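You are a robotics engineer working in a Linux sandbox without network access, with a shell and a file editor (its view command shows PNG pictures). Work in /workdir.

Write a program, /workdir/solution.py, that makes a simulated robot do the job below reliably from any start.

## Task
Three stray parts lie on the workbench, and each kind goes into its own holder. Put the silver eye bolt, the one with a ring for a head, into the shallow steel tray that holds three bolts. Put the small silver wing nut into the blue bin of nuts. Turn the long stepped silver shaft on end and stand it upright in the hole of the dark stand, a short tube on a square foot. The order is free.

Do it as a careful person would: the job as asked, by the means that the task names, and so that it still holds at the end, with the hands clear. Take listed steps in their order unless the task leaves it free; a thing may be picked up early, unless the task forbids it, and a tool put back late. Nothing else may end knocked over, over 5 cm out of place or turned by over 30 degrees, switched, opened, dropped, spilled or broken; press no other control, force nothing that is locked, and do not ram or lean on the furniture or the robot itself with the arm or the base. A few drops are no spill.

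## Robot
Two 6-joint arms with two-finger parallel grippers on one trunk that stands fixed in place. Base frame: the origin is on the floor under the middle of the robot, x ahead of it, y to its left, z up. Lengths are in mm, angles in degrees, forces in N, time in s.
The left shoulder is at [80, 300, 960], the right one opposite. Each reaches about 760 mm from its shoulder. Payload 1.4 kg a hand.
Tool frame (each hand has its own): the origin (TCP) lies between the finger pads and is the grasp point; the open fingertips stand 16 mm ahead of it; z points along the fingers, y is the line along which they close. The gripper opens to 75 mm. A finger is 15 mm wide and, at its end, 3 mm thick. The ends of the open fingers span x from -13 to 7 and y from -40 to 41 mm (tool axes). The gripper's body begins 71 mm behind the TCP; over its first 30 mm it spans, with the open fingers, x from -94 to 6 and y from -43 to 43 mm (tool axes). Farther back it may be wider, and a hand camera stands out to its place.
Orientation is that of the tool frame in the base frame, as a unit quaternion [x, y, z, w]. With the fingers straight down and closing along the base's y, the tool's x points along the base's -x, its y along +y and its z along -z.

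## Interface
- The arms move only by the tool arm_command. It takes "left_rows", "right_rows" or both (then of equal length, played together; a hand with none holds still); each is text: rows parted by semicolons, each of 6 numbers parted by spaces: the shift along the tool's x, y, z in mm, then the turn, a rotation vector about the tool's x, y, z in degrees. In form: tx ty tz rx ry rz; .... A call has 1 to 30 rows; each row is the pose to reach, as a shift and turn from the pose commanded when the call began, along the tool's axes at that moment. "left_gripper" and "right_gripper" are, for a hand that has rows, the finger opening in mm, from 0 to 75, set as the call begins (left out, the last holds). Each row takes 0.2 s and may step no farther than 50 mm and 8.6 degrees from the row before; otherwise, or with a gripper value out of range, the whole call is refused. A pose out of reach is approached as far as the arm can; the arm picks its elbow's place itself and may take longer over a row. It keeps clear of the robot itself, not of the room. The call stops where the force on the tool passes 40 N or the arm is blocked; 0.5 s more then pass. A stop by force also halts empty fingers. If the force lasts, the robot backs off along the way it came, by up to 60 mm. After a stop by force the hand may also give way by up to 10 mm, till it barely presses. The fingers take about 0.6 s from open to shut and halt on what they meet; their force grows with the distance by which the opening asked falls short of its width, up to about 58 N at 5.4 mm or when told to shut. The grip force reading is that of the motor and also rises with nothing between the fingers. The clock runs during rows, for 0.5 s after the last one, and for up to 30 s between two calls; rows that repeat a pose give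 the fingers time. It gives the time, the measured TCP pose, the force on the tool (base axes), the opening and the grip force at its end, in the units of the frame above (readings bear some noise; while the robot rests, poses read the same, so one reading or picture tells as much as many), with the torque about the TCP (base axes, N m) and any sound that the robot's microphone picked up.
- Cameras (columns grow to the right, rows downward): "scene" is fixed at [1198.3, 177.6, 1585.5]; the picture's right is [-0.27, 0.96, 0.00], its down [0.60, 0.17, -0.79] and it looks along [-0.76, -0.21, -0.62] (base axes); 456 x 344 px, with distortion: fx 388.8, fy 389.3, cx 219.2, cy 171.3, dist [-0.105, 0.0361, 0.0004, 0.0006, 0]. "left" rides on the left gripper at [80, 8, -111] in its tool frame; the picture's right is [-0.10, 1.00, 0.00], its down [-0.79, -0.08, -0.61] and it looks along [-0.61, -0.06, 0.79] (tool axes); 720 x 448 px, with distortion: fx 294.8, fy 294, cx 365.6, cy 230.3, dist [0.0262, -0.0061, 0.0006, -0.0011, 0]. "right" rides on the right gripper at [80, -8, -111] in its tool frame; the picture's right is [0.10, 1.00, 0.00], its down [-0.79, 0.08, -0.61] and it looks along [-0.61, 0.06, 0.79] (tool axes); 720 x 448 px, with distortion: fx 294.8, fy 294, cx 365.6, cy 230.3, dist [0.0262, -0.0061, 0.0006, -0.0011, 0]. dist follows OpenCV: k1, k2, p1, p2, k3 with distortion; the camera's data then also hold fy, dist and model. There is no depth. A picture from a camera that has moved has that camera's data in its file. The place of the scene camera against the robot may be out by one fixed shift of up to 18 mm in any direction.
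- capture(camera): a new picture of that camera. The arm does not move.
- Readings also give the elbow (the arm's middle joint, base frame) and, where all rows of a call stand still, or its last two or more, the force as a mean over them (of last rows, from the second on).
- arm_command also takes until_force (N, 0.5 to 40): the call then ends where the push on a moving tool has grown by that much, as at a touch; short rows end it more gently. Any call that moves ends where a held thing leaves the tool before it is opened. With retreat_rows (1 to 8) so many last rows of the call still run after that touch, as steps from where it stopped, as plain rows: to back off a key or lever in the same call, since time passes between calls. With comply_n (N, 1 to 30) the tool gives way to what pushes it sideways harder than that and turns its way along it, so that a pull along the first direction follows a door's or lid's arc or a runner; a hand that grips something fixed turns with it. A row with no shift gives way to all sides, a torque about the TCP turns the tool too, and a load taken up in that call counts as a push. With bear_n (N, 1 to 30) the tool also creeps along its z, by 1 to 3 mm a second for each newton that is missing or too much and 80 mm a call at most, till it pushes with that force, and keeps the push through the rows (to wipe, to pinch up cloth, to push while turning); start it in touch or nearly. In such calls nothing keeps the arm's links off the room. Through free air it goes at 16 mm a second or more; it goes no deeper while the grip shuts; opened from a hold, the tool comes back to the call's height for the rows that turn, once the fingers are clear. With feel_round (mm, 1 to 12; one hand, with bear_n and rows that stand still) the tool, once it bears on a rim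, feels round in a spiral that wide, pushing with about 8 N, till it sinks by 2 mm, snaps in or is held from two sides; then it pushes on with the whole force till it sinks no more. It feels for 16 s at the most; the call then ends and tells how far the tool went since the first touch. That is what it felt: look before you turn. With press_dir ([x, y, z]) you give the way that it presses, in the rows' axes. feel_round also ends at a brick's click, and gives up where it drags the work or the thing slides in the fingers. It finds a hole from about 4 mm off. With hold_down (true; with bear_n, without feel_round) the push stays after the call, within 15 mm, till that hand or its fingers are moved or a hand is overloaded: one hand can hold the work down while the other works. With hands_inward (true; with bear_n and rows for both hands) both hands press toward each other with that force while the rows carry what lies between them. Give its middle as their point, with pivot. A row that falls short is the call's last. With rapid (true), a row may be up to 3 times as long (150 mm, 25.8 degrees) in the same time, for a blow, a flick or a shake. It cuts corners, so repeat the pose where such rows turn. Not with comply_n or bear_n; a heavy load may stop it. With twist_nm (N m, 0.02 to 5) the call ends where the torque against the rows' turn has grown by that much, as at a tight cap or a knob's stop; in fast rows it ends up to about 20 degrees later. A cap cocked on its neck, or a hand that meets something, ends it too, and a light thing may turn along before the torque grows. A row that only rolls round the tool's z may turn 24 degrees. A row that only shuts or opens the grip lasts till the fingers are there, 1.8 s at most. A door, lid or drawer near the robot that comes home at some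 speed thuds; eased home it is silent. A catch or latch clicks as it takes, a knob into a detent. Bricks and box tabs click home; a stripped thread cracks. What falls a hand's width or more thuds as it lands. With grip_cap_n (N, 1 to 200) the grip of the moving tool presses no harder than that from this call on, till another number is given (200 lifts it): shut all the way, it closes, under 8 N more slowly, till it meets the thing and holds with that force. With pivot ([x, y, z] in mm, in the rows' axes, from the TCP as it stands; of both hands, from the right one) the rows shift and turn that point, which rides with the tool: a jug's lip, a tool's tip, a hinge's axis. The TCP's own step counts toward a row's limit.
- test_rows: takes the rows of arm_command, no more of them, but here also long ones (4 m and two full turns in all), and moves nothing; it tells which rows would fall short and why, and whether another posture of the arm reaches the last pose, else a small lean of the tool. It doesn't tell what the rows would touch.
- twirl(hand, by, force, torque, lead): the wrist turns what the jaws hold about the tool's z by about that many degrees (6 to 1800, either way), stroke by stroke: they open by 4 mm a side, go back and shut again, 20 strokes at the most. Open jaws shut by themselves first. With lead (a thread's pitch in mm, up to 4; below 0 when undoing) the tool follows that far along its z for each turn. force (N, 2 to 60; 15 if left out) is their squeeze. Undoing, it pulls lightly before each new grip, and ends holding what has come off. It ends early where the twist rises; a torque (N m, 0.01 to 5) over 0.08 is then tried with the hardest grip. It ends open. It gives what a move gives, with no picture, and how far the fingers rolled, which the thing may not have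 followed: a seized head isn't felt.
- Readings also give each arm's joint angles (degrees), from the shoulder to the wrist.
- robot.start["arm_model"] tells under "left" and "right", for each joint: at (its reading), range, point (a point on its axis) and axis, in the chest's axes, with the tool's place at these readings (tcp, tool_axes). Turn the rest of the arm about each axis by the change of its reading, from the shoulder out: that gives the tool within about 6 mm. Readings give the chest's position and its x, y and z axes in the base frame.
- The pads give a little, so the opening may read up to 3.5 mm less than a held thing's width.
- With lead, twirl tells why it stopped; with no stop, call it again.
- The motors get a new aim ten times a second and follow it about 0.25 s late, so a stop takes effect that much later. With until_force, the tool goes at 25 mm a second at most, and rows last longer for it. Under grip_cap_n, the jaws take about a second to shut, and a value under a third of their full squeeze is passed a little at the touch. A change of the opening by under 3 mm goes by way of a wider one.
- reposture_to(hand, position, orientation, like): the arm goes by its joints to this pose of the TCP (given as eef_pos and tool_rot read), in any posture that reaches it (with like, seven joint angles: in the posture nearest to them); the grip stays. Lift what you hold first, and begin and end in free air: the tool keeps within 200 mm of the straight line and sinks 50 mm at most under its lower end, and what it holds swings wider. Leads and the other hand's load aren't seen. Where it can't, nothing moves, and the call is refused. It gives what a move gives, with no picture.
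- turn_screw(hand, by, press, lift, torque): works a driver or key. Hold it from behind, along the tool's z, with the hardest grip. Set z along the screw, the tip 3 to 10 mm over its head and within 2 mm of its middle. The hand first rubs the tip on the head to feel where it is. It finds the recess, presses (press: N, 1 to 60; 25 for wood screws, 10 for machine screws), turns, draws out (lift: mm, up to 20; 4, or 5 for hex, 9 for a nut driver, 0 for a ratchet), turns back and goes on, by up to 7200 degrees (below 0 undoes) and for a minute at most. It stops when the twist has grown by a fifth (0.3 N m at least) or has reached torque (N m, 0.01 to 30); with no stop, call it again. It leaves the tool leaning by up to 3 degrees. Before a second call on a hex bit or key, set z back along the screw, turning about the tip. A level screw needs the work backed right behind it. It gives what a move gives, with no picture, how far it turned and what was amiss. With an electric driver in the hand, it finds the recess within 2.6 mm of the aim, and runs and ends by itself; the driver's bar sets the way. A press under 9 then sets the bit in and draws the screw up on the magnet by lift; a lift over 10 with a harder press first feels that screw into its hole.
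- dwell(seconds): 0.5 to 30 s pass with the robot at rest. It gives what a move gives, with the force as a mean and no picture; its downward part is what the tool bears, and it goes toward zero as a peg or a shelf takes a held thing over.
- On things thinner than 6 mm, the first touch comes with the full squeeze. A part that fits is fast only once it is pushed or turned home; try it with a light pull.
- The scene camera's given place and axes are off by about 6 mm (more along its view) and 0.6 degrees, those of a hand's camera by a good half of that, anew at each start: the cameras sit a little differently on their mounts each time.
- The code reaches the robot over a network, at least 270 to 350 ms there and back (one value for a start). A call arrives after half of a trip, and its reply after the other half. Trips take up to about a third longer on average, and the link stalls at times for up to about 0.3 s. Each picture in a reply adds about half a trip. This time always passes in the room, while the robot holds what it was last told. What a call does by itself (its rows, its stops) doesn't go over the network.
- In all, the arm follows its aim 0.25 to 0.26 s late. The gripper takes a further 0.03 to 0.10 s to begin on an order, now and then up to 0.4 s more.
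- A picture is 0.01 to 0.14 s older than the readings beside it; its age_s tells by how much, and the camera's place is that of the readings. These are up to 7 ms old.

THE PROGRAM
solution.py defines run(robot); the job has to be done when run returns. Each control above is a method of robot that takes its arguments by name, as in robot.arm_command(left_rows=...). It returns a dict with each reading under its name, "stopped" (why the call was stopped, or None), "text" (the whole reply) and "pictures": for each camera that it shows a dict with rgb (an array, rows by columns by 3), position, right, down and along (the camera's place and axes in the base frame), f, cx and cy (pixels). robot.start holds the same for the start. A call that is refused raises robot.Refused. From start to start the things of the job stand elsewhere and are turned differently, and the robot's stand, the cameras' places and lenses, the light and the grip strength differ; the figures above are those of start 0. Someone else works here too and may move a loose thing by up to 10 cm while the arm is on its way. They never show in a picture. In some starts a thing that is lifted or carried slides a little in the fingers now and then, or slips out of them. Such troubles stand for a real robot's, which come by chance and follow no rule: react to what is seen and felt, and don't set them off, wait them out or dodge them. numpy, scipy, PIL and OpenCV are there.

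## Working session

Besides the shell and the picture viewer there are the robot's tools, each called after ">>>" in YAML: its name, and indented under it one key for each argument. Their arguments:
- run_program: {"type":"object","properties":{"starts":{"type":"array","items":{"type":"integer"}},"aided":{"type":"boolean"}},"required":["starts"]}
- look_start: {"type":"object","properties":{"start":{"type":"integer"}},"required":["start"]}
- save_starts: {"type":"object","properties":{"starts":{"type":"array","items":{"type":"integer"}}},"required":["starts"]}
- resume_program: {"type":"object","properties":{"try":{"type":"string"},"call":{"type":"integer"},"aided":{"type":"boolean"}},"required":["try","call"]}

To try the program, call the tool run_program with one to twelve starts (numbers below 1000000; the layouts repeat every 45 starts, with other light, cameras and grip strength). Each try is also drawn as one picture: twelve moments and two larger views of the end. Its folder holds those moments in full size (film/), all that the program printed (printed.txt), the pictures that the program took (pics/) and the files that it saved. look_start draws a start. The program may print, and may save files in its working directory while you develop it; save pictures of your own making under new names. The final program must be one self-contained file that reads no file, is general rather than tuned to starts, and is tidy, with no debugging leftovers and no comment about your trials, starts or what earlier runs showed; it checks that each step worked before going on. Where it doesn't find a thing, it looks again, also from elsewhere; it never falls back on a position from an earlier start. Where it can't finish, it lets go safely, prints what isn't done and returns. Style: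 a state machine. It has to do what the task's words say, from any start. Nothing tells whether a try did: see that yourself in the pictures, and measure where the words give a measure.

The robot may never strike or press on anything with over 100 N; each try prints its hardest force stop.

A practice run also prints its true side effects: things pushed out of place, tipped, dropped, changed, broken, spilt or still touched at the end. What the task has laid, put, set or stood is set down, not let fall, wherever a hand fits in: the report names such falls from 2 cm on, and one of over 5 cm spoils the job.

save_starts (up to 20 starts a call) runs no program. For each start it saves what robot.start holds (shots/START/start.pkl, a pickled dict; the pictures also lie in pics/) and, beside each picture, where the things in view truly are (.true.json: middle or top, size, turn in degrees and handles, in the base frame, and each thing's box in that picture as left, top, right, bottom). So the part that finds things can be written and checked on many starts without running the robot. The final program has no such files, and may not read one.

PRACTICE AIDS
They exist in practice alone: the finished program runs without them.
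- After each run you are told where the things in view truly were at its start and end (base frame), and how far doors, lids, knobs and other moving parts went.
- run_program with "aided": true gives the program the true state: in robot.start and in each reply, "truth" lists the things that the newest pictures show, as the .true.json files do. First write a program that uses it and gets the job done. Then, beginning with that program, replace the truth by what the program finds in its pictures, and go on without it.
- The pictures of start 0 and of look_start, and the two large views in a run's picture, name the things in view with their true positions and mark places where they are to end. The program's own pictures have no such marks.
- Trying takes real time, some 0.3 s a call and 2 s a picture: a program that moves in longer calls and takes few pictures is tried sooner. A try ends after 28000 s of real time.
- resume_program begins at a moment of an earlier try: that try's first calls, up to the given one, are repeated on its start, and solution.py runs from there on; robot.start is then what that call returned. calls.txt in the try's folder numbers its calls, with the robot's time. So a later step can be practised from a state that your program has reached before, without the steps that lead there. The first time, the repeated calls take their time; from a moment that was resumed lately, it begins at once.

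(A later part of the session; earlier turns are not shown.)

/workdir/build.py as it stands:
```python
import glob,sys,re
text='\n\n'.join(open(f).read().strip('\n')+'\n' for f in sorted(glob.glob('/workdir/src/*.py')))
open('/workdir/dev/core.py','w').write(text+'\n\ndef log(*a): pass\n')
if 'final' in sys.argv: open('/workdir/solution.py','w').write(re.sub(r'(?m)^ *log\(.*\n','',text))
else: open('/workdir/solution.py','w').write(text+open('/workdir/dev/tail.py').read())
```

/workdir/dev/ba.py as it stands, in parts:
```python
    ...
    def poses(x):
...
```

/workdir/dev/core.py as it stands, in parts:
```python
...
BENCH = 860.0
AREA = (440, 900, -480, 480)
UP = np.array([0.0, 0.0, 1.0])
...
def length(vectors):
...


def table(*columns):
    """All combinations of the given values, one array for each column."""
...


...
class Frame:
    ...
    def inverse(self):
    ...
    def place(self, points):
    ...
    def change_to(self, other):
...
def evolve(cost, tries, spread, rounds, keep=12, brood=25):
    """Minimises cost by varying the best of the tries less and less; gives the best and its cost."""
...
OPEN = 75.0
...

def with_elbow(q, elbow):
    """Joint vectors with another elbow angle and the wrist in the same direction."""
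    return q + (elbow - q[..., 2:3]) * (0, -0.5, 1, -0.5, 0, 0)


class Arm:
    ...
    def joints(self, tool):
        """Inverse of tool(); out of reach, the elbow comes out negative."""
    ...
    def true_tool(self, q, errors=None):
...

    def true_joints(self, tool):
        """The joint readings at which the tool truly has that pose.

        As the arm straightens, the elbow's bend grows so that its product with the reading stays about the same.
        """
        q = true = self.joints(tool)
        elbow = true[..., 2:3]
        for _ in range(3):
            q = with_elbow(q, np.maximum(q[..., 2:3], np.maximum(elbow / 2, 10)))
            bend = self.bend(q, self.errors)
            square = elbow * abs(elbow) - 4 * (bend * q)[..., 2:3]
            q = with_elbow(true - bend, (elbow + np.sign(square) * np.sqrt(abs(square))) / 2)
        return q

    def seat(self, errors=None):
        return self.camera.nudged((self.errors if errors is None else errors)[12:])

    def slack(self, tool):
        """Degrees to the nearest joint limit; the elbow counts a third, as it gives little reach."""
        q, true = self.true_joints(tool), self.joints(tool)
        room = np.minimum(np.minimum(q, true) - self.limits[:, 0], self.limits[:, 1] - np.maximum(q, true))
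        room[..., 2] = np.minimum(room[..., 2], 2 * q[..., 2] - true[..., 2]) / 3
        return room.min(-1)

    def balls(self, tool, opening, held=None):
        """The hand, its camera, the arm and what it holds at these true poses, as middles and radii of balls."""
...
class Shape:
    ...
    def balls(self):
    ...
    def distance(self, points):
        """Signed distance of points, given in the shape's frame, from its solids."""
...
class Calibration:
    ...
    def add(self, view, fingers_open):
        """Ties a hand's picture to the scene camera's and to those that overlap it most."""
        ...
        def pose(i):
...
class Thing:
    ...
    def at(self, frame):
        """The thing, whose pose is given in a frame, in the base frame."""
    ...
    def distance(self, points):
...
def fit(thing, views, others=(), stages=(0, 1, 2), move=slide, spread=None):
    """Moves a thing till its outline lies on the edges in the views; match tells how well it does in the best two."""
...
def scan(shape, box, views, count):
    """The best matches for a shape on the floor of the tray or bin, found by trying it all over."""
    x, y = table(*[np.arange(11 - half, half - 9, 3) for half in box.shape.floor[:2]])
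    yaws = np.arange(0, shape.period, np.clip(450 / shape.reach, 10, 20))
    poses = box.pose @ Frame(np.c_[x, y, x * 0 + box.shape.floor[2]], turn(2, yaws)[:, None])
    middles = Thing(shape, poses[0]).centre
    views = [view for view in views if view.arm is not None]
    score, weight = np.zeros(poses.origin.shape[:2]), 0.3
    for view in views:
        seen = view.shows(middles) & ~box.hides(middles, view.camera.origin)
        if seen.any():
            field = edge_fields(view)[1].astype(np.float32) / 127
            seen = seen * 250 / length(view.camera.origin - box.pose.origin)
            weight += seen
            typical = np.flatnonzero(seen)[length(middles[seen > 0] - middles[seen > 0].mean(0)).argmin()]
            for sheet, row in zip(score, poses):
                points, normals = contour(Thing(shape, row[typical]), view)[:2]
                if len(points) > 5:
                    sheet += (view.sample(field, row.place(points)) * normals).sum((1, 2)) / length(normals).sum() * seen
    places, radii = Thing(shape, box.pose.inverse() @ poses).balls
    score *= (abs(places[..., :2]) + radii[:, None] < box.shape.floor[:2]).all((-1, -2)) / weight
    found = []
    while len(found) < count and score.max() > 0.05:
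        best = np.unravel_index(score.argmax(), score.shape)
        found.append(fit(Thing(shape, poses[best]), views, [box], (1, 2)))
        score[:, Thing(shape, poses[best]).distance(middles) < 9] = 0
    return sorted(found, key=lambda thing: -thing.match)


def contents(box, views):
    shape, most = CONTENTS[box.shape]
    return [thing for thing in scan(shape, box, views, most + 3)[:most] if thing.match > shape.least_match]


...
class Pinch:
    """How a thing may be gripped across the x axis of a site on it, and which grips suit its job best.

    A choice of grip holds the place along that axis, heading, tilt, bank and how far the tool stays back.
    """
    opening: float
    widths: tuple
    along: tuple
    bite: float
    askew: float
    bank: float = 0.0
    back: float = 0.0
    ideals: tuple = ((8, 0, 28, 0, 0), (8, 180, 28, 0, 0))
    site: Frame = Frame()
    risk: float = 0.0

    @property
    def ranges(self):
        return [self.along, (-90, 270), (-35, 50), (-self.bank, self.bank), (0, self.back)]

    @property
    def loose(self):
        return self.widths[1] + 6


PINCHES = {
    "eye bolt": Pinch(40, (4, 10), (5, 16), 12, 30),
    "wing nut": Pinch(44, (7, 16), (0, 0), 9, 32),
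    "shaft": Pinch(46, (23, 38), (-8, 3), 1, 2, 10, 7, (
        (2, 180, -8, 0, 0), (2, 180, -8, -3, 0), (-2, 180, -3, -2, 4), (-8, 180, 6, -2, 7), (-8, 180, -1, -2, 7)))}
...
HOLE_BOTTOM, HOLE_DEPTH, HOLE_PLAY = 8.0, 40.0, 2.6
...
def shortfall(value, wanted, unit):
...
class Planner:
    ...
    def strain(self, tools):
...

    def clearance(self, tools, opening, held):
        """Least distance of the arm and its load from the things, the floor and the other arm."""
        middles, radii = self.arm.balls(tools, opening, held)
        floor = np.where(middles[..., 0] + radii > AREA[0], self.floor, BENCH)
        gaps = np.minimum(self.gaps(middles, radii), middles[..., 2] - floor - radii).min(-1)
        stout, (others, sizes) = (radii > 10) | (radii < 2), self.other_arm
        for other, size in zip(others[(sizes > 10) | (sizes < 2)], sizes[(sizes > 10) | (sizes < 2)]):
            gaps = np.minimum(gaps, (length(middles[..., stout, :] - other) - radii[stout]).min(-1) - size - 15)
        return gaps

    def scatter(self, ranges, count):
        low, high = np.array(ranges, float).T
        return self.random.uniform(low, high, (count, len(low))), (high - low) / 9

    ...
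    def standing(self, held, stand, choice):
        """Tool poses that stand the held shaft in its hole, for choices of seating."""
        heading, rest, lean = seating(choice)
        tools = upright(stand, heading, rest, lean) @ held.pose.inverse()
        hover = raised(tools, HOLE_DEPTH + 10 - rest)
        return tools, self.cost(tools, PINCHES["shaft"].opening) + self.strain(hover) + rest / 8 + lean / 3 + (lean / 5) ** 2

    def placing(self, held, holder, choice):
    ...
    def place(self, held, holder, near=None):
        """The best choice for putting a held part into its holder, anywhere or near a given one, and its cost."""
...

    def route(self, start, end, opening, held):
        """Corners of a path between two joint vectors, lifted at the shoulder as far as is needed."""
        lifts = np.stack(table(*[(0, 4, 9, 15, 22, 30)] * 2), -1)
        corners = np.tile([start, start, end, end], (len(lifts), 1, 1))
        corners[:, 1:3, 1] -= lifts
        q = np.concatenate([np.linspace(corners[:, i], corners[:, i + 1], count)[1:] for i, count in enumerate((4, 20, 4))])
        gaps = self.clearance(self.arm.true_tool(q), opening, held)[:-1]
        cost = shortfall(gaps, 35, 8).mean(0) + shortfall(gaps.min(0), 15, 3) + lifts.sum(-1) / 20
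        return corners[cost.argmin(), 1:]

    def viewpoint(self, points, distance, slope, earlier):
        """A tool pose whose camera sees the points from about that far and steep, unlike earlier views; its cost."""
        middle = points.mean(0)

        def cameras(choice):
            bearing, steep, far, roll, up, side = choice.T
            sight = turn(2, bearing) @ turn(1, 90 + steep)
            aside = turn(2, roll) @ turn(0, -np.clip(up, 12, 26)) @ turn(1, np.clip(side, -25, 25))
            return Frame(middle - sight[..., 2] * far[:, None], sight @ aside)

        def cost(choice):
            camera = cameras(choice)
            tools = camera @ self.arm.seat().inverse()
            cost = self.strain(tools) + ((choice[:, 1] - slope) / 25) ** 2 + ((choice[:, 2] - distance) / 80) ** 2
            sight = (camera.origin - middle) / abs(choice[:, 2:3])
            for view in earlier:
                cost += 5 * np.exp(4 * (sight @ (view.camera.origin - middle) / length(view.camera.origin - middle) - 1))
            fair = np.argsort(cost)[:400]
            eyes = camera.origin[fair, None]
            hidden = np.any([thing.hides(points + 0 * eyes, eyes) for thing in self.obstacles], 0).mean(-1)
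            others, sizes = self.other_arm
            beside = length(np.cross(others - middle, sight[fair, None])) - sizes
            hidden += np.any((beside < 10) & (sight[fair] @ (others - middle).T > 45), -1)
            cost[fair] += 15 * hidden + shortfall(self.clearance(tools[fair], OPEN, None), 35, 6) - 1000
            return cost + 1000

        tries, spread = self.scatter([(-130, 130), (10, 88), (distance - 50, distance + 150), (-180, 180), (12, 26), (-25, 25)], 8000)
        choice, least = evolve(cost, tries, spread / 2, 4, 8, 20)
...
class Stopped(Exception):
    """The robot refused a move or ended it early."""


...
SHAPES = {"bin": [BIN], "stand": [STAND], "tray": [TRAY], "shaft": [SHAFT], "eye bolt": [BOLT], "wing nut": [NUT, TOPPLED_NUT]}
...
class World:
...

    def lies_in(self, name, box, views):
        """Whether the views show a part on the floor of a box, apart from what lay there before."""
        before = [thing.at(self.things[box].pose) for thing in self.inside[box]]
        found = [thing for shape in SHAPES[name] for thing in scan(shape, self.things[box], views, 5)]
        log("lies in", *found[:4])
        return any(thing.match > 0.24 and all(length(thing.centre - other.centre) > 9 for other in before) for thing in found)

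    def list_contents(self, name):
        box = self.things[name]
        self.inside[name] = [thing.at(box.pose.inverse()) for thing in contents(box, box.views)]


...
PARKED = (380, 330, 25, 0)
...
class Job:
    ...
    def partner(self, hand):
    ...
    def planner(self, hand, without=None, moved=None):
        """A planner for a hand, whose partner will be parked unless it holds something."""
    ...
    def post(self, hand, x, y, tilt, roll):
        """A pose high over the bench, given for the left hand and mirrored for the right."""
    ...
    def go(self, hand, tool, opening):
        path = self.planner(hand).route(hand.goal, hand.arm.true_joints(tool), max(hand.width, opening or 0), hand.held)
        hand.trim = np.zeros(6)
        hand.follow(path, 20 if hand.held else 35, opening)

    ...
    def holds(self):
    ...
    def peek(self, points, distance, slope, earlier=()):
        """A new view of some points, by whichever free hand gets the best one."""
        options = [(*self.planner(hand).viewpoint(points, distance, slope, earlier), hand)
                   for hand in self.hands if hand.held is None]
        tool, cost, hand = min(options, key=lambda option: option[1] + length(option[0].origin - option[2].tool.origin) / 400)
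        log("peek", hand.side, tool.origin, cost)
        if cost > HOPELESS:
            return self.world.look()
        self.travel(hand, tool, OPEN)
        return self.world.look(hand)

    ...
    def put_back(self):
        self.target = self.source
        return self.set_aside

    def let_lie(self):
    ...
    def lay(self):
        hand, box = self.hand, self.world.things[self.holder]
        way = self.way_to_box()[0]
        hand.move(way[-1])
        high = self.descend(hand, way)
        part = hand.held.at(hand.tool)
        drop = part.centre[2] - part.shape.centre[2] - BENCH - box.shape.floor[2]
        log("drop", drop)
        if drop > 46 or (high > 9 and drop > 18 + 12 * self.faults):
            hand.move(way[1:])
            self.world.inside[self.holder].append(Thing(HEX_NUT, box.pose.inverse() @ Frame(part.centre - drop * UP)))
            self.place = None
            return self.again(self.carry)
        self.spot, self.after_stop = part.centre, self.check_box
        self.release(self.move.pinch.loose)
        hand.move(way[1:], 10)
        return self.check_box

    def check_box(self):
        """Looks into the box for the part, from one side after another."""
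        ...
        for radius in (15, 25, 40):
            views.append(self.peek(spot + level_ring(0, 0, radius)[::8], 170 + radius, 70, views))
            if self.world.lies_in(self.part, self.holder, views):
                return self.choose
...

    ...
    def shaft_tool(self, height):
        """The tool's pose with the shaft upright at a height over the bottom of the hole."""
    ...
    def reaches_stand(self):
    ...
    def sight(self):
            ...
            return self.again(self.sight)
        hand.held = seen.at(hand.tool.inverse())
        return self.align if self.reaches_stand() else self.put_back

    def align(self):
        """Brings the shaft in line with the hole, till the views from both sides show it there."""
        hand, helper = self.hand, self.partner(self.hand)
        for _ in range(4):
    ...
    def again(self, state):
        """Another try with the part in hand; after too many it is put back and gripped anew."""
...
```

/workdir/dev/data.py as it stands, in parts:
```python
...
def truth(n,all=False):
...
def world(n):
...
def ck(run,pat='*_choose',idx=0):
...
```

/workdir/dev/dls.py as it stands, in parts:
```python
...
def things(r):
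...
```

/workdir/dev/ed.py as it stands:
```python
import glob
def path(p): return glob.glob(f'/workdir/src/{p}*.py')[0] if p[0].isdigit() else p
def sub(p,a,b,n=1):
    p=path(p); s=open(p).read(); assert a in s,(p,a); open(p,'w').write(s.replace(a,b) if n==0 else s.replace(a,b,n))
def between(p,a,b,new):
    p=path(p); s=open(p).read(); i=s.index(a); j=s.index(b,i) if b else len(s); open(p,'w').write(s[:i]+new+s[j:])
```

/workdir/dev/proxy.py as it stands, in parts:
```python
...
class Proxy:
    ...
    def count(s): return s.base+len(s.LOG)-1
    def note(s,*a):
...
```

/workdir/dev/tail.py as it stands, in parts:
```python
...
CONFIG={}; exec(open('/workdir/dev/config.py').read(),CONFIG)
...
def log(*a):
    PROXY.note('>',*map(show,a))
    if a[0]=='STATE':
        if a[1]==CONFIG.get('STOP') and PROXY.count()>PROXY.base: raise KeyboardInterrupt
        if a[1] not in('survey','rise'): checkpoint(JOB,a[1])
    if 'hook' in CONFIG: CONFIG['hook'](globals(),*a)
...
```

```bash
cd /workdir && cp -r src /tmp/src_018 && dev/py - <<'E'
from ed import *
between('20','    def true_joints(self, tool):','    def seat(','''    def reach_for(self, tool):
        """The joint readings that bring the tool truly nearest to a pose, and the degrees that the elbow has to spare.

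        As the arm straightens, the elbow's bend grows so that its product with the reading stays about the same.
        """
        q = true = self.joints(tool)
        elbow = true[..., 2:3]
        for _ in range(3):
            q = with_elbow(q, np.maximum(q[..., 2:3], np.maximum(elbow / 2, 10)))
            bend = self.bend(q, self.errors)
            product = (bend * q)[..., 2:3]
            square = elbow * abs(elbow) - 4 * product
            spare = np.sign(square) * np.sqrt(abs(square))
            q = with_elbow(true - bend, np.maximum((elbow + spare) / 2, np.sqrt(np.maximum(product, 0))))
        return q, spare[..., 0]

    def true_joints(self, tool):
        return self.reach_for(tool)[0]

''')
sub('20','''        q, true = self.true_joints(tool), self.joints(tool)
''','''        (q, spare), true = self.reach_for(tool), self.joints(tool)
''')
sub('20',"np.minimum(room[..., 2], 2 * q[..., 2] - true[..., 2]) / 3","np.minimum(room[..., 2], spare) / 3")
sub('20','''def with_elbow(''','''def travel_between(first, second):
    """Roughly how far the hand's parts travel between joint vectors."""
    return length((second - first) * (9, 9, 6, 4, 3, 2))


def with_elbow(''')

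between('50','    def clearance(','    def scatter(','''    def clearances(self, tools, opening, held=None):
        """Least distances of the arm and its load from the things, from the floor and from the other arm."""
        middles, radii = self.arm.balls(tools, opening, held)
        floor = np.where(middles[..., 0] + radii > AREA[0], self.floor, BENCH)
        stout, (others, sizes) = (radii > 10) | (radii < 2), self.other_arm
        between = [(length(middles[..., stout, :] - other) - radii[stout]).min(-1) - size - 15
                   for other, size in zip(others, sizes) if not 2 <= size <= 10]
        return np.array([self.gaps(middles, radii).min(-1), (middles[..., 2] - floor - radii).min(-1), np.min(between, 0)])

''')
sub('50','''        return tools, self.cost(tools, PINCHES["shaft"].opening) + self.strain(hover) + rest / 8 + lean / 3 + (lean / 5) ** 2
''','''        cost = rest / 8 + lean / 3 + (lean / 5) ** 2 + (self.arm.joints(tools)[:, 4] / 60) ** 2
        return tools, cost + self.cost(tools, PINCHES["shaft"].opening) + self.strain(hover)
''')
between('50','    def route(','    def viewpoint(','''    def route(self, start, end, opening, held):
        """Corners of a path between two joint vectors, and whether it is clear.

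        It is lifted at the shoulder as far as is needed, and takes other detours where that is not enough.
        """
        def corners(detours):
            path = np.tile([start, start, end, end], (len(detours), 1, 1))
            low, high = np.minimum(self.arm.limits[:, 0] + 5, path[:, 1:3]), np.maximum(self.arm.limits[:, 1] - 5, path[:, 1:3])
            path[:, 1:3] = np.clip(path[:, 1:3] + detours.reshape(-1, 2, 6), low, high)
            return path

        def survey(detours):
            path = corners(detours)
            legs = travel_between(path[:, :-1], path[:, 1:]) + 1e-6
            run = np.linspace(0, legs.sum(-1), 33)[..., None] - legs.cumsum(-1) + legs
            q = start + (np.clip(run / legs, 0, 1)[..., None] * np.diff(path, axis=1)).sum(-2)
            return self.clearances(self.arm.true_tool(q), opening, held), legs.sum(-1)

        def cost(detours):
            gaps, way = survey(detours)
            return (shortfall(gaps, 35, 8) + shortfall(gaps, 15, 1)).sum(0).mean(0) * (1 + way / 200) + way / 300

        def is_clear(detour, wanted):
            gaps = survey(detour[None])[0][..., 0]
            log("route", detour, gaps.min(1), gaps[:, 0], gaps[:, -1])
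            return all(gaps.min(1) > np.minimum(gaps[:, [0, -1]].min(1) - 3, wanted))

        tries = np.zeros((36, 12))
        tries[:, 1], tries[:, 7] = table(*[(0, -4, -9, -15, -22, -30)] * 2)
        detour = tries[cost(tries).argmin()]
        if not is_clear(detour, 20):
            spread = np.tile((12, 10, 15, 25, 20, 35), 2)
            tries = np.vstack([tries, detour + self.random.standard_normal((150, 12)) * spread])
            detour = evolve(cost, tries, spread / 2, 5, 6, 15)[0]
        return corners(detour[None])[0, 1:], is_clear(detour, 6)

''')
sub('50','''    def viewpoint(self, points, distance, slope, earlier):
        """A tool pose whose camera sees the points from about that far and steep, unlike earlier views; its cost."""''',
'''    def viewpoint(self, start, points, distance, slope, earlier):
        """A tool pose near a start whose camera sees the points from about that far and steep, unlike earlier views; its cost."""''')
sub('50','''            sight = (camera.origin - middle) / abs(choice[:, 2:3])
''','''            cost += travel_between(start, self.arm.joints(tools)) / 500
            sight = (camera.origin - middle) / abs(choice[:, 2:3])
''')
sub('50',"shortfall(self.clearance(tools[fair], OPEN, None), 35, 6) - 1000","shortfall(self.clearances(tools[fair], OPEN).min(0), 35, 6) - 1000")
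sub('50','''    A choice of grip holds the place along that axis, heading, tilt, bank and how far the tool stays back.
''','''    A choice of grip holds the place along that axis, heading, tilt, bank and how far the tool stays back.
    The fields give the opening before and the widths in the grip, the limits of the choice, and an extra cost.
''')

sub('70','''        path = self.planner(hand).route(hand.goal, hand.arm.true_joints(tool), max(hand.width, opening or 0), hand.held)
''','''        path, clear = self.planner(hand).route(hand.goal, hand.arm.true_joints(tool), max(hand.width, opening or 0), hand.held)
        if not clear:
            raise Stopped(f"there is no clear way for the {hand.side} hand")
''')
sub('70','''        options = [(*self.planner(hand).viewpoint(points, distance, slope, earlier), hand)
                   for hand in self.hands if hand.held is None]
        tool, cost, hand = min(options, key=lambda option: option[1] + length(option[0].origin - option[2].tool.origin) / 400)
''','''        options = [(*self.planner(hand).viewpoint(hand.goal, points, distance, slope, earlier), hand)
                   for hand in self.hands if hand.held is None]
        tool, cost, hand = min(options, key=lambda option: option[1])
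''')
sub('70','''        hand.held = seen.at(hand.tool.inverse())
        return self.align if self.reaches_stand() else self.put_back
''','''        hand.held = seen.at(hand.tool.inverse())
        if not self.reaches_stand():
            return self.put_back
        change = hand.tool.change_to(self.shaft_tool(HOLE_DEPTH + 20))
        return self.align if length(change[:3]) < 30 and length(change[3:]) < 10 else self.again(self.raise_shaft)
''')
sub('70','''        self.target = self.source
        return self.set_aside''','''        self.target = self.source
        self.plans += 2
        return self.set_aside''')
sub('60','"""The robot refused a move or ended it early."""','"""A move was refused or ended early."""')

between('40','    places, radii = Thing(shape, box.pose.inverse() @ poses).balls','def contents(','''
    def fits_in(poses, margin):
        places, radii = Thing(shape, box.pose.inverse() @ poses).balls
        return (abs(places[..., :2]) + radii[:, None] < box.shape.floor[:2] - margin).all((-1, -2))

    score *= fits_in(poses, 0) / weight
    found = []
    while len(found) < count and score.max() > 0.05:
        best = np.unravel_index(score.argmax(), score.shape)
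        found.append(fit(Thing(shape, poses[best]), views, [box], (1, 2)))
        score[:, Thing(shape, poses[best]).distance(middles) < 9] = 0
    return sorted((thing for thing in found if fits_in(thing.pose, 0)), key=lambda thing: -thing.match)


''')
sub('/workdir/dev/tail.py',"    if a[0]=='STATE':\n","    if a[0]=='STATE':\n        if PROXY.count()>CONFIG.get('CAP',420): PROXY.note('> CAP'); raise KeyboardInterrupt\n")
E
python build.py; for r in runs/01[3-8]*; do echo == $r; grep -E "^> lies in" $r/calls.log 2>/dev/null | head -6 | cut -c1-170; done
```

```text
== runs/013_start0
== runs/013_start1
== runs/013_start2
== runs/014_start0
== runs/014_start1
== runs/014_start19
== runs/014_start32
== runs/015_start11
> lies in <665.4 181.5 866 y55 m0.26 v1> <627.7 201.1 866 y-77 m0.24 v1> <584.8 204.0 866 y-12 m0.20 v1> <618.8 201.4 866 y-81 m0.20 v1>
== runs/015_start17
> lies in <673.8 234.9 866 y63 m0.36 v1> <573.9 239.4 866 y92 m0.29 v1> <658.1 278.5 866 y178 m0.26 v1> <669.3 237.9 866 y62 m0.26 v1>
> lies in <659.0 -351.0 871 y-93 m0.26 v1> <694.6 -287.4 871 y-104 m0.25 v1> <667.0 -323.7 871 y-96 m0.23 v1> <746.0 -354.9 871 y-36 m0.21 v1>
== runs/015_start19
> lies in <676.4 245.0 866 y73 m0.36 v1> <587.8 219.1 866 y-2 m0.27 v1> <671.9 244.2 866 y78 m0.26 v1> <639.2 247.5 866 y82 m0.24 v1>
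> lies in <715.5 -194.9 871 y177 m0.33 v1> <662.0 -154.4 871 y-132 m0.22 v1> <638.3 -166.4 871 y-95 m0.21 v1> <538.0 -262.8 871 y114 m0.17 v1>
== runs/015_start26
> lies in <603.4 194.5 866 y89 m0.32 v1> <710.0 195.1 866 y65 m0.29 v1> <682.3 175.1 866 y161 m0.24 v1> <636.6 194.9 866 y83 m0.18 v1>
> lies in <674.8 -318.1 871 y12 m0.30 v1> <710.1 -271.7 871 y2 m0.18 v1> <712.3 -295.4 871 y-44 m0.17 v1> <720.9 -283.2 871 y-3 m0.15 v1>
== runs/015_start3
> lies in <732.7 143.2 866 y65 m0.32 v1> <700.4 122.5 866 y-179 m0.30 v1> <710.5 152.5 866 y-179 m0.24 v1> <652.8 144.0 866 y74 m0.22 v1>
> lies in <673.3 -377.8 871 y-90 m0.33 v1> <636.6 -345.5 871 y-106 m0.19 v1> <585.0 -378.7 871 y-97 m0.19 v1> <636.7 -372.9 871 y-105 m0.19 v1>
== runs/015_start32
> lies in <590.4 194.8 866 y-112 m0.38 v1> <701.5 180.4 866 y74 m0.23 v1> <653.6 155.2 866 y-174 m0.20 v1> <583.4 185.2 866 y99 m0.17 v1>
> lies in <661.0 -155.7 871 y27 m0.25 v1> <583.7 -180.9 871 y26 m0.23 v1> <563.9 -172.9 871 y72 m0.22 v1> <604.6 -101.8 871 y33 m0.21 v1>
== runs/016_start32
== runs/017_start32
== runs/018_start11
> lies in <665.5 189.5 866 y64 m0.32 v1> <650.4 228.5 866 y-178 m0.24 v1> <633.1 165.3 866 y-175 m0.22 v1> <627.2 207.5 866 y-83 m0.21 v1>
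> lies in <508.6 -274.8 871 y-154 m0.29 v1> <581.0 -227.6 871 y138 m0.21 v1> <575.2 -291.4 871 y-134 m0.20 v1> <643.4 -190.3 871 y138 m0.19 v1>
== runs/018_start17
> lies in <554.0 245.4 866 y90 m0.36 v1> <659.1 244.9 866 y60 m0.35 v1> <629.0 224.0 866 y179 m0.34 v1> <562.7 244.1 866 y89 m0.29 v1>
> lies in <643.5 -169.9 871 y-31 m0.24 v1> <644.9 -84.5 871 y-133 m0.22 v1> <656.1 -62.3 871 y-66 m0.19 v1> <635.6 -110.5 871 y-89 m0.18 v1>
== runs/018_start19
> lies in <667.0 246.8 866 y65 m0.40 v1> <667.7 246.1 866 y66 m0.33 v1> <584.7 215.2 866 y-1 m0.25 v1> <631.6 245.0 866 y79 m0.23 v1>
> lies in <709.6 -196.8 871 y-173 m0.31 v1> <656.5 -157.1 871 y-129 m0.23 v1> <686.2 -183.5 871 y-76 m0.19 v1> <527.8 -255.8 871 y115 m0.17 v1>
== runs/018_start26
> lies in <710.7 191.4 866 y61 m0.36 v1> <604.1 194.9 866 y90 m0.35 v1> <707.7 225.6 866 y-170 m0.20 v1> <735.8 187.6 866 y83 m0.16 v1>
== runs/018_start3
> lies in <708.1 139.3 866 y64 m0.33 v1> <684.7 111.6 866 y-167 m0.25 v1> <707.8 137.2 866 y72 m0.25 v1> <700.9 178.4 866 y-179 m0.22 v1>
> lies in <580.9 -266.9 871 y-109 m0.23 v1> <585.3 -310.4 871 y-102 m0.22 v1> <615.5 -300.5 871 y-99 m0.22 v1> <612.7 -273.2 871 y1 m0.19 v1>
== runs/018_start32
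> lies in <659.2 185.6 866 y58 m0.31 v1> <635.2 163.8 866 y-162 m0.29 v1> <655.3 227.2 866 y-177 m0.23 v1> <655.1 188.9 866 y60 m0.21 v1>
> lies in <647.7 -114.2 871 y33 m0.36 v1> <671.1 -99.0 871 y-72 m0.21 v1> <582.3 -147.3 871 y89 m0.17 v1> <572.4 -103.1 871 y16 m0.16 v1>
```

```bash
cd /workdir && dev/py - <<'E'
from data import *
from collections import Counter
c=Counter()
for n in range(40):
    try: tr,rest=truth(n,True)
    except Exception as e: print(n,e); continue
    c.update({t['name'] for t in rest})
print(c)
tr,rest=truth(26,True); print(tr); 
for t in rest: print(t['name'],t['centre'],t.get('size'))
E
ls runs/018_start26 | head
```

```text
Counter({'flange bolt': 40, 'nut': 36, 'synchro ring': 22, 'idler gear': 12, 'right workbench drawer': 12, 'thrust washer': 5, 'round pump cover': 5})
{'bolt': (570.0, 60.0, 0.0), 'tray': (670.0, 200.0, 0.0), 'nut': (566.0, -5.0, 176.0), 'bin': (735.0, -139.0, -174.0), 'shaft': (579.0, 180.0, -90), 'stand': (701.0, 70.0, -129.0)}
flange bolt [661.0, 200.0, 872.0] [40.0, 16.0, 19.0]
flange bolt [671.0, 227.0, 872.0] [40.0, 16.0, 19.0]
flange bolt [651.0, 173.0, 872.0] [40.0, 16.0, 19.0]
nut [698.0, -152.0, 868.0] [20.0, 17.0, 8.0]
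nut [695.0, -109.0, 868.0] [20.0, 17.0, 8.0]
nut [693.0, -84.0, 868.0] [20.0, 17.0, 8.0]
nut [730.0, -143.0, 868.0] [20.0, 17.0, 8.0]
nut [728.0, -116.0, 868.0] [20.0, 17.0, 8.0]
nut [724.0, -69.0, 868.0] [20.0, 17.0, 8.0]
nut [783.0, -176.0, 868.0] [20.0, 17.0, 8.0]
flange bolt [661.0, 200.0, 872.0] [40.0, 16.0, 19.0]
flange bolt [671.0, 227.0, 872.0] [40.0, 16.0, 19.0]
flange bolt [651.0, 173.0, 872.0] [40.0, 16.0, 19.0]
nut [698.0, -152.0, 868.0] [20.0, 17.0, 8.0]
nut [695.0, -109.0, 868.0] [20.0, 17.0, 8.0]
nut [693.0, -84.0, 868.0] [20.0, 17.0, 8.0]
nut [730.0, -143.0, 868.0] [20.0, 17.0, 8.0]
nut [728.0, -116.0, 868.0] [20.0, 17.0, 8.0]
nut [724.0, -69.0, 868.0] [20.0, 17.0, 8.0]
nut [783.0, -176.0, 868.0] [20.0, 17.0, 8.0]
flange bolt [661.0, 200.0, 872.0] [40.0, 16.0, 19.0]
flange bolt [671.0, 227.0, 872.0] [40.0, 16.0, 19.0]
flange bolt [651.0, 173.0, 872.0] [40.0, 16.0, 19.0]
nut [698.0, -152.0, 868.0] [20.0, 17.0, 8.0]
nut [695.0, -109.0, 868.0] [20.0, 17.0, 8.0]
nut [693.0, -84.0, 868.0] [20.0, 17.0, 8.0]
nut [730.0, -143.0, 868.0] [20.0, 17.0, 8.0]
nut [728.0, -116.0, 868.0] [20.0, 17.0, 8.0]
nut [724.0, -69.0, 868.0] [20.0, 17.0, 8.0]
nut [783.0, -176.0, 868.0] [20.0, 17.0, 8.0]
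calls.log
calls.txt
ck
film
film.png
log.pkl
pics
printed.txt
solution.py
```

```bash
cd /workdir && dev/py - <<'E'
from ed import *
sub('40','''    def fits_in(poses, margin):
        places, radii = Thing(shape, box.pose.inverse() @ poses).balls
        return (abs(places[..., :2]) + radii[:, None] < box.shape.floor[:2] - margin).all((-1, -2))

    score *= fits_in(poses, 0) / weight''','''    def within_walls(pose):
        places, radii = Thing(shape, box.pose.inverse() @ pose).balls
        return (abs(places[..., :2]) + radii[:, None] < box.shape.floor[:2]).all((-1, -2))

    score *= within_walls(poses) / weight''')
sub('40','fits_in(thing.pose, 0)','within_walls(thing.pose)')
between('65','    def lies_in(','    def list_contents(','''    def lies_in(self, name, box, views, spot):
        """Whether the views show a part in a box, apart from what lay there before; away from its spot it must show better."""
        before = [thing.at(self.things[box].pose) for thing in self.inside[box]]
        found = [thing for shape in SHAPES[name] for thing in scan(shape, self.things[box], views, 5)
                 if all(length(thing.centre - other.centre) > 9 for other in before)]
        log("lies in", spot, *found[:4])
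        return any(thing.match > np.interp(length((thing.centre - spot)[:2]), (15, 50), (0.2, 0.27)) for thing in found)

''')
sub('70','self.world.lies_in(self.part, self.holder, views)','self.world.lies_in(self.part, self.holder, views, spot)')
sub('70','''        log("drop", drop)
        if drop > 46 or (high > 9 and drop > 18 + 12 * self.faults):''','''        log("drop", drop)
        if self.holds() and (drop > 46 or (high > 9 and drop > 18 + 12 * self.faults)):''')
E
python build.py; dev/py - <<'E'
from data import *
seen=set()
for n in range(40):
    tr,rest=truth(n,True)
    for t in rest:
        if t['name'] not in('nut','flange bolt') and (n,t['name']) not in seen: seen.add((n,t['name'])); print(n,t['name'],t.get('centre'),t.get('size'))
E
```

```text
0 synchro ring [785.0, 330.0, 864.0] [68.0, 71.0, 8.0]
1 synchro ring [785.0, 280.0, 864.0] [68.0, 71.0, 8.0]
1 idler gear [790.0, 180.0, 874.0] [56.0, 59.0, 28.0]
1 round pump cover [798.0, 390.0, 867.0] [106.0, 105.0, 14.0]
1 thrust washer [778.0, 503.0, 862.0] [39.0, 41.0, 4.0]
2 synchro ring [785.0, 280.0, 864.0] [68.0, 71.0, 8.0]
3 right workbench drawer [787.0, -199.0, 735.0] None
5 synchro ring [785.0, 280.0, 864.0] [68.0, 71.0, 8.0]
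5 right workbench drawer [737.0, -149.0, 735.0] None
5 idler gear [790.0, 180.0, 874.0] [56.0, 59.0, 28.0]
5 thrust washer [778.0, 503.0, 862.0] [39.0, 41.0, 4.0]
6 synchro ring [785.0, 330.0, 864.0] [68.0, 71.0, 8.0]
6 idler gear [790.0, 230.0, 874.0] [56.0, 59.0, 28.0]
6 right workbench drawer [737.0, -99.0, 735.0] None
7 synchro ring [785.0, 330.0, 864.0] [68.0, 71.0, 8.0]
7 idler gear [790.0, 230.0, 874.0] [56.0, 59.0, 28.0]
7 right workbench drawer [737.0, -99.0, 735.0] None
8 right workbench drawer [737.0, -199.0, 735.0] None
8 synchro ring [785.0, 230.0, 864.0] [68.0, 71.0, 8.0]
8 idler gear [790.0, 130.0, 874.0] [56.0, 59.0, 28.0]
10 synchro ring [785.0, 280.0, 864.0] [68.0, 71.0, 8.0]
11 synchro ring [785.0, 280.0, 864.0] [68.0, 71.0, 8.0]
14 synchro ring [785.0, 280.0, 864.0] [68.0, 71.0, 8.0]
17 synchro ring [785.0, 330.0, 864.0] [68.0, 71.0, 8.0]
21 synchro ring [785.0, 280.0, 864.0] [68.0, 71.0, 8.0]
21 idler gear [790.0, 180.0, 874.0] [56.0, 59.0, 28.0]
23 right workbench drawer [787.0, -149.0, 735.0] None
24 synchro ring [785.0, 280.0, 864.0] [68.0, 71.0, 8.0]
24 right workbench drawer [737.0, -149.0, 735.0] None
24 round pump cover [798.0, 390.0, 867.0] [106.0, 105.0, 14.0]
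24 idler gear [790.0, 180.0, 874.0] [56.0, 59.0, 28.0]
24 thrust washer [778.0, 503.0, 862.0] [39.0, 41.0, 4.0]
25 synchro ring [785.0, 280.0, 864.0] [68.0, 71.0, 8.0]
25 right workbench drawer [737.0, -149.0, 735.0] None
25 idler gear [790.0, 180.0, 874.0] [56.0, 59.0, 28.0]
28 synchro ring [785.0, 330.0, 864.0] [68.0, 71.0, 8.0]
28 idler gear [790.0, 230.0, 874.0] [56.0, 59.0, 28.0]
28 right workbench drawer [737.0, -99.0, 735.0] None
28 round pump cover [798.0, 440.0, 867.0] [106.0, 105.0, 14.0]
29 synchro ring [835.0, 280.0, 864.0] [68.0, 71.0, 8.0]
29 right workbench drawer [787.0, -149.0, 735.0] None
30 synchro ring [835.0, 330.0, 864.0] [68.0, 71.0, 8.0]
31 synchro ring [785.0, 330.0, 864.0] [68.0, 71.0, 8.0]
32 synchro ring [785.0, 280.0, 864.0] [68.0, 71.0, 8.0]
32 round pump cover [798.0, 390.0, 867.0] [106.0, 105.0, 14.0]
32 idler gear [790.0, 180.0, 874.0] [56.0, 59.0, 28.0]
32 thrust washer [778.0, 503.0, 862.0] [39.0, 41.0, 4.0]
34 synchro ring [785.0, 280.0, 864.0] [68.0, 71.0, 8.0]
34 right workbench drawer [737.0, -149.0, 735.0] None
34 idler gear [790.0, 180.0, 874.0] [56.0, 59.0, 28.0]
34 thrust washer [778.0, 503.0, 862.0] [39.0, 41.0, 4.0]
36 synchro ring [785.0, 330.0, 864.0] [68.0, 71.0, 8.0]
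36 idler gear [790.0, 230.0, 874.0] [56.0, 59.0, 28.0]
36 right workbench drawer [737.0, -99.0, 735.0] None
36 round pump cover [798.0, 440.0, 867.0] [106.0, 105.0, 14.0]
38 synchro ring [785.0, 280.0, 864.0] [68.0, 71.0, 8.0]
```

```bash
cd /workdir && ls runs/018_start26/ck | grep -E "align|sight|raise" | head; dev/py - <<'E'
from data import *
import core
def log(*a): print(*a)
core.log=log
j=ck('018_start26','*_align',0)
h=j.hand; p=j.partner(h)
for a,b in ((0,1),(1,0)):
    t=time.time(); pl=j.planner(p)
    s,e=p.arm.true_joints(j.stations[a]),p.arm.true_joints(j.stations[b]); print(s,e)
    print(pl.route(s,e,75,None),time.time()-t)
t=time.time(); print(j.planner(h).place(h.held,j.world.things['stand']),time.time()-t)
stand=j.world.things['stand']; views=[]
class V: pass
start=p.arm.true_joints(j.post(p,*PARKED))
for _ in range(2):
    t=time.time(); tool,c=j.planner(p).viewpoint(start,stand.pose.origin + np.outer((52, 75, 100, 130), UP),230,25,views)
    v=V(); v.camera=tool@p.arm.seat(); views.append(v); q=p.arm.true_joints(tool); print(q,c,v.camera.origin-stand.pose.origin,time.time()-t)
    print(j.planner(p).route(start,q,75,None)); start=q
E
```

```text
151_raise_shaft.pkl
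179_sight.pkl
185_align.pkl
228_align.pkl
250_sight.pkl
256_align.pkl
283_sight.pkl
288_align.pkl
403_raise_shaft.pkl
451_sight.pkl
[ 11.7  51.5  30.7  34.3 -58.5 -85.9] [ 27.6  38.2 101.7 -60.2   5.7 107.7]
route [  0. -22.   0.   0.   0.   0.   0. -22.   0.   0.   0.   0.] [36.8 61.9 15.4] [40.  61.9 41. ] [36.8 61.9 32.9]
route [ -4.8 -18.3  12.2 -10.   -5.   16.4  -7.  -16.8   7.7   9.8  -9.6  -6.9] [33.9 61.9 32. ] [40.  61.9 41. ] [36.8 61.9 32.9]
(array([[  6.9,  33.3,  42.8,  24.2, -63.5, -69.5],
       [ 20.6,  21.4, 109.5, -50.4,  -3.9, 100.8],
       [ 27.6,  38.2, 101.7, -60.2,   5.7, 107.7]]), True) 6.012381553649902
[ 27.6  38.2 101.7 -60.2   5.7 107.7] [ 11.7  51.5  30.7  34.3 -58.5 -85.9]
route [  0. -22.   0.   0.   0.   0.   0. -22.   0.   0.   0.   0.] [36.8 61.9 15.4] [36.8 61.9 32.9] [40.  61.9 41. ]
route [ -6.9 -14.7   5.7 -19.8  -2.3 -37.5   0.3 -17.4   9.9 -17.1  14.   41.9] [29.9 61.9 29.1] [36.8 61.9 32.9] [40.  61.9 41. ]
(array([[ 20.7,  23.5, 107.5, -69.2,   3.4,  70.2],
       [ 11.9,  34.1,  40.6,  17.2, -44.5, -44. ],
       [ 11.7,  51.5,  30.7,  34.3, -58.5, -85.9]]), True) 5.260334014892578
(array([162. ,  -3.9,  -5.5]), np.float64(5.481243159025522e-10)) 1.2443866729736328
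[ 19.4  30.2  71.9  28.  -14.   86.1] 1.234187218915963 [-240.3  -83.   191.4] 0.5469458103179932
route [ 0.  0.  0.  0.  0.  0.  0. -4.  0.  0.  0.  0.] [32.8 61.9 30. ] [ 40.   61.9 327.6] [34.8 61.9 37.6]
route [ 0.  0.  0.  0.  0.  0.  0. -4.  0.  0.  0.  0.] [32.8 61.9 30. ] [ 40.   61.9 327.6] [34.8 61.9 37.6]
(array([[ -6.2,   1.5,  66.7,  86.4,  -1.7,  -0.6],
       [ 19.4,  26.2,  71.9,  28. , -14. ,  86.1],
       [ 19.4,  30.2,  71.9,  28. , -14. ,  86.1]]), True)
[ 12.8  42.6  48.8  18.4 -51.8 -76.2] 1.662596169239464 [ -15.7 -250.   191.9] 0.5400996208190918
route [ 0. -9.  0.  0.  0.  0.  0. -4.  0.  0.  0.  0.] [34.8 61.9 30.1] [34.8 61.9 37.6] [37.3 61.9 38.6]
route [ 0. -9.  0.  0.  0.  0.  0. -4.  0.  0.  0.  0.] [34.8 61.9 30.1] [34.8 61.9 37.6] [37.3 61.9 38.6]
(array([[ 19.4,  21.2,  71.9,  28. , -14. ,  86.1],
       [ 12.8,  38.6,  48.8,  18.4, -51.8, -76.2],
       [ 12.8,  42.6,  48.8,  18.4, -51.8, -76.2]]), True)
```

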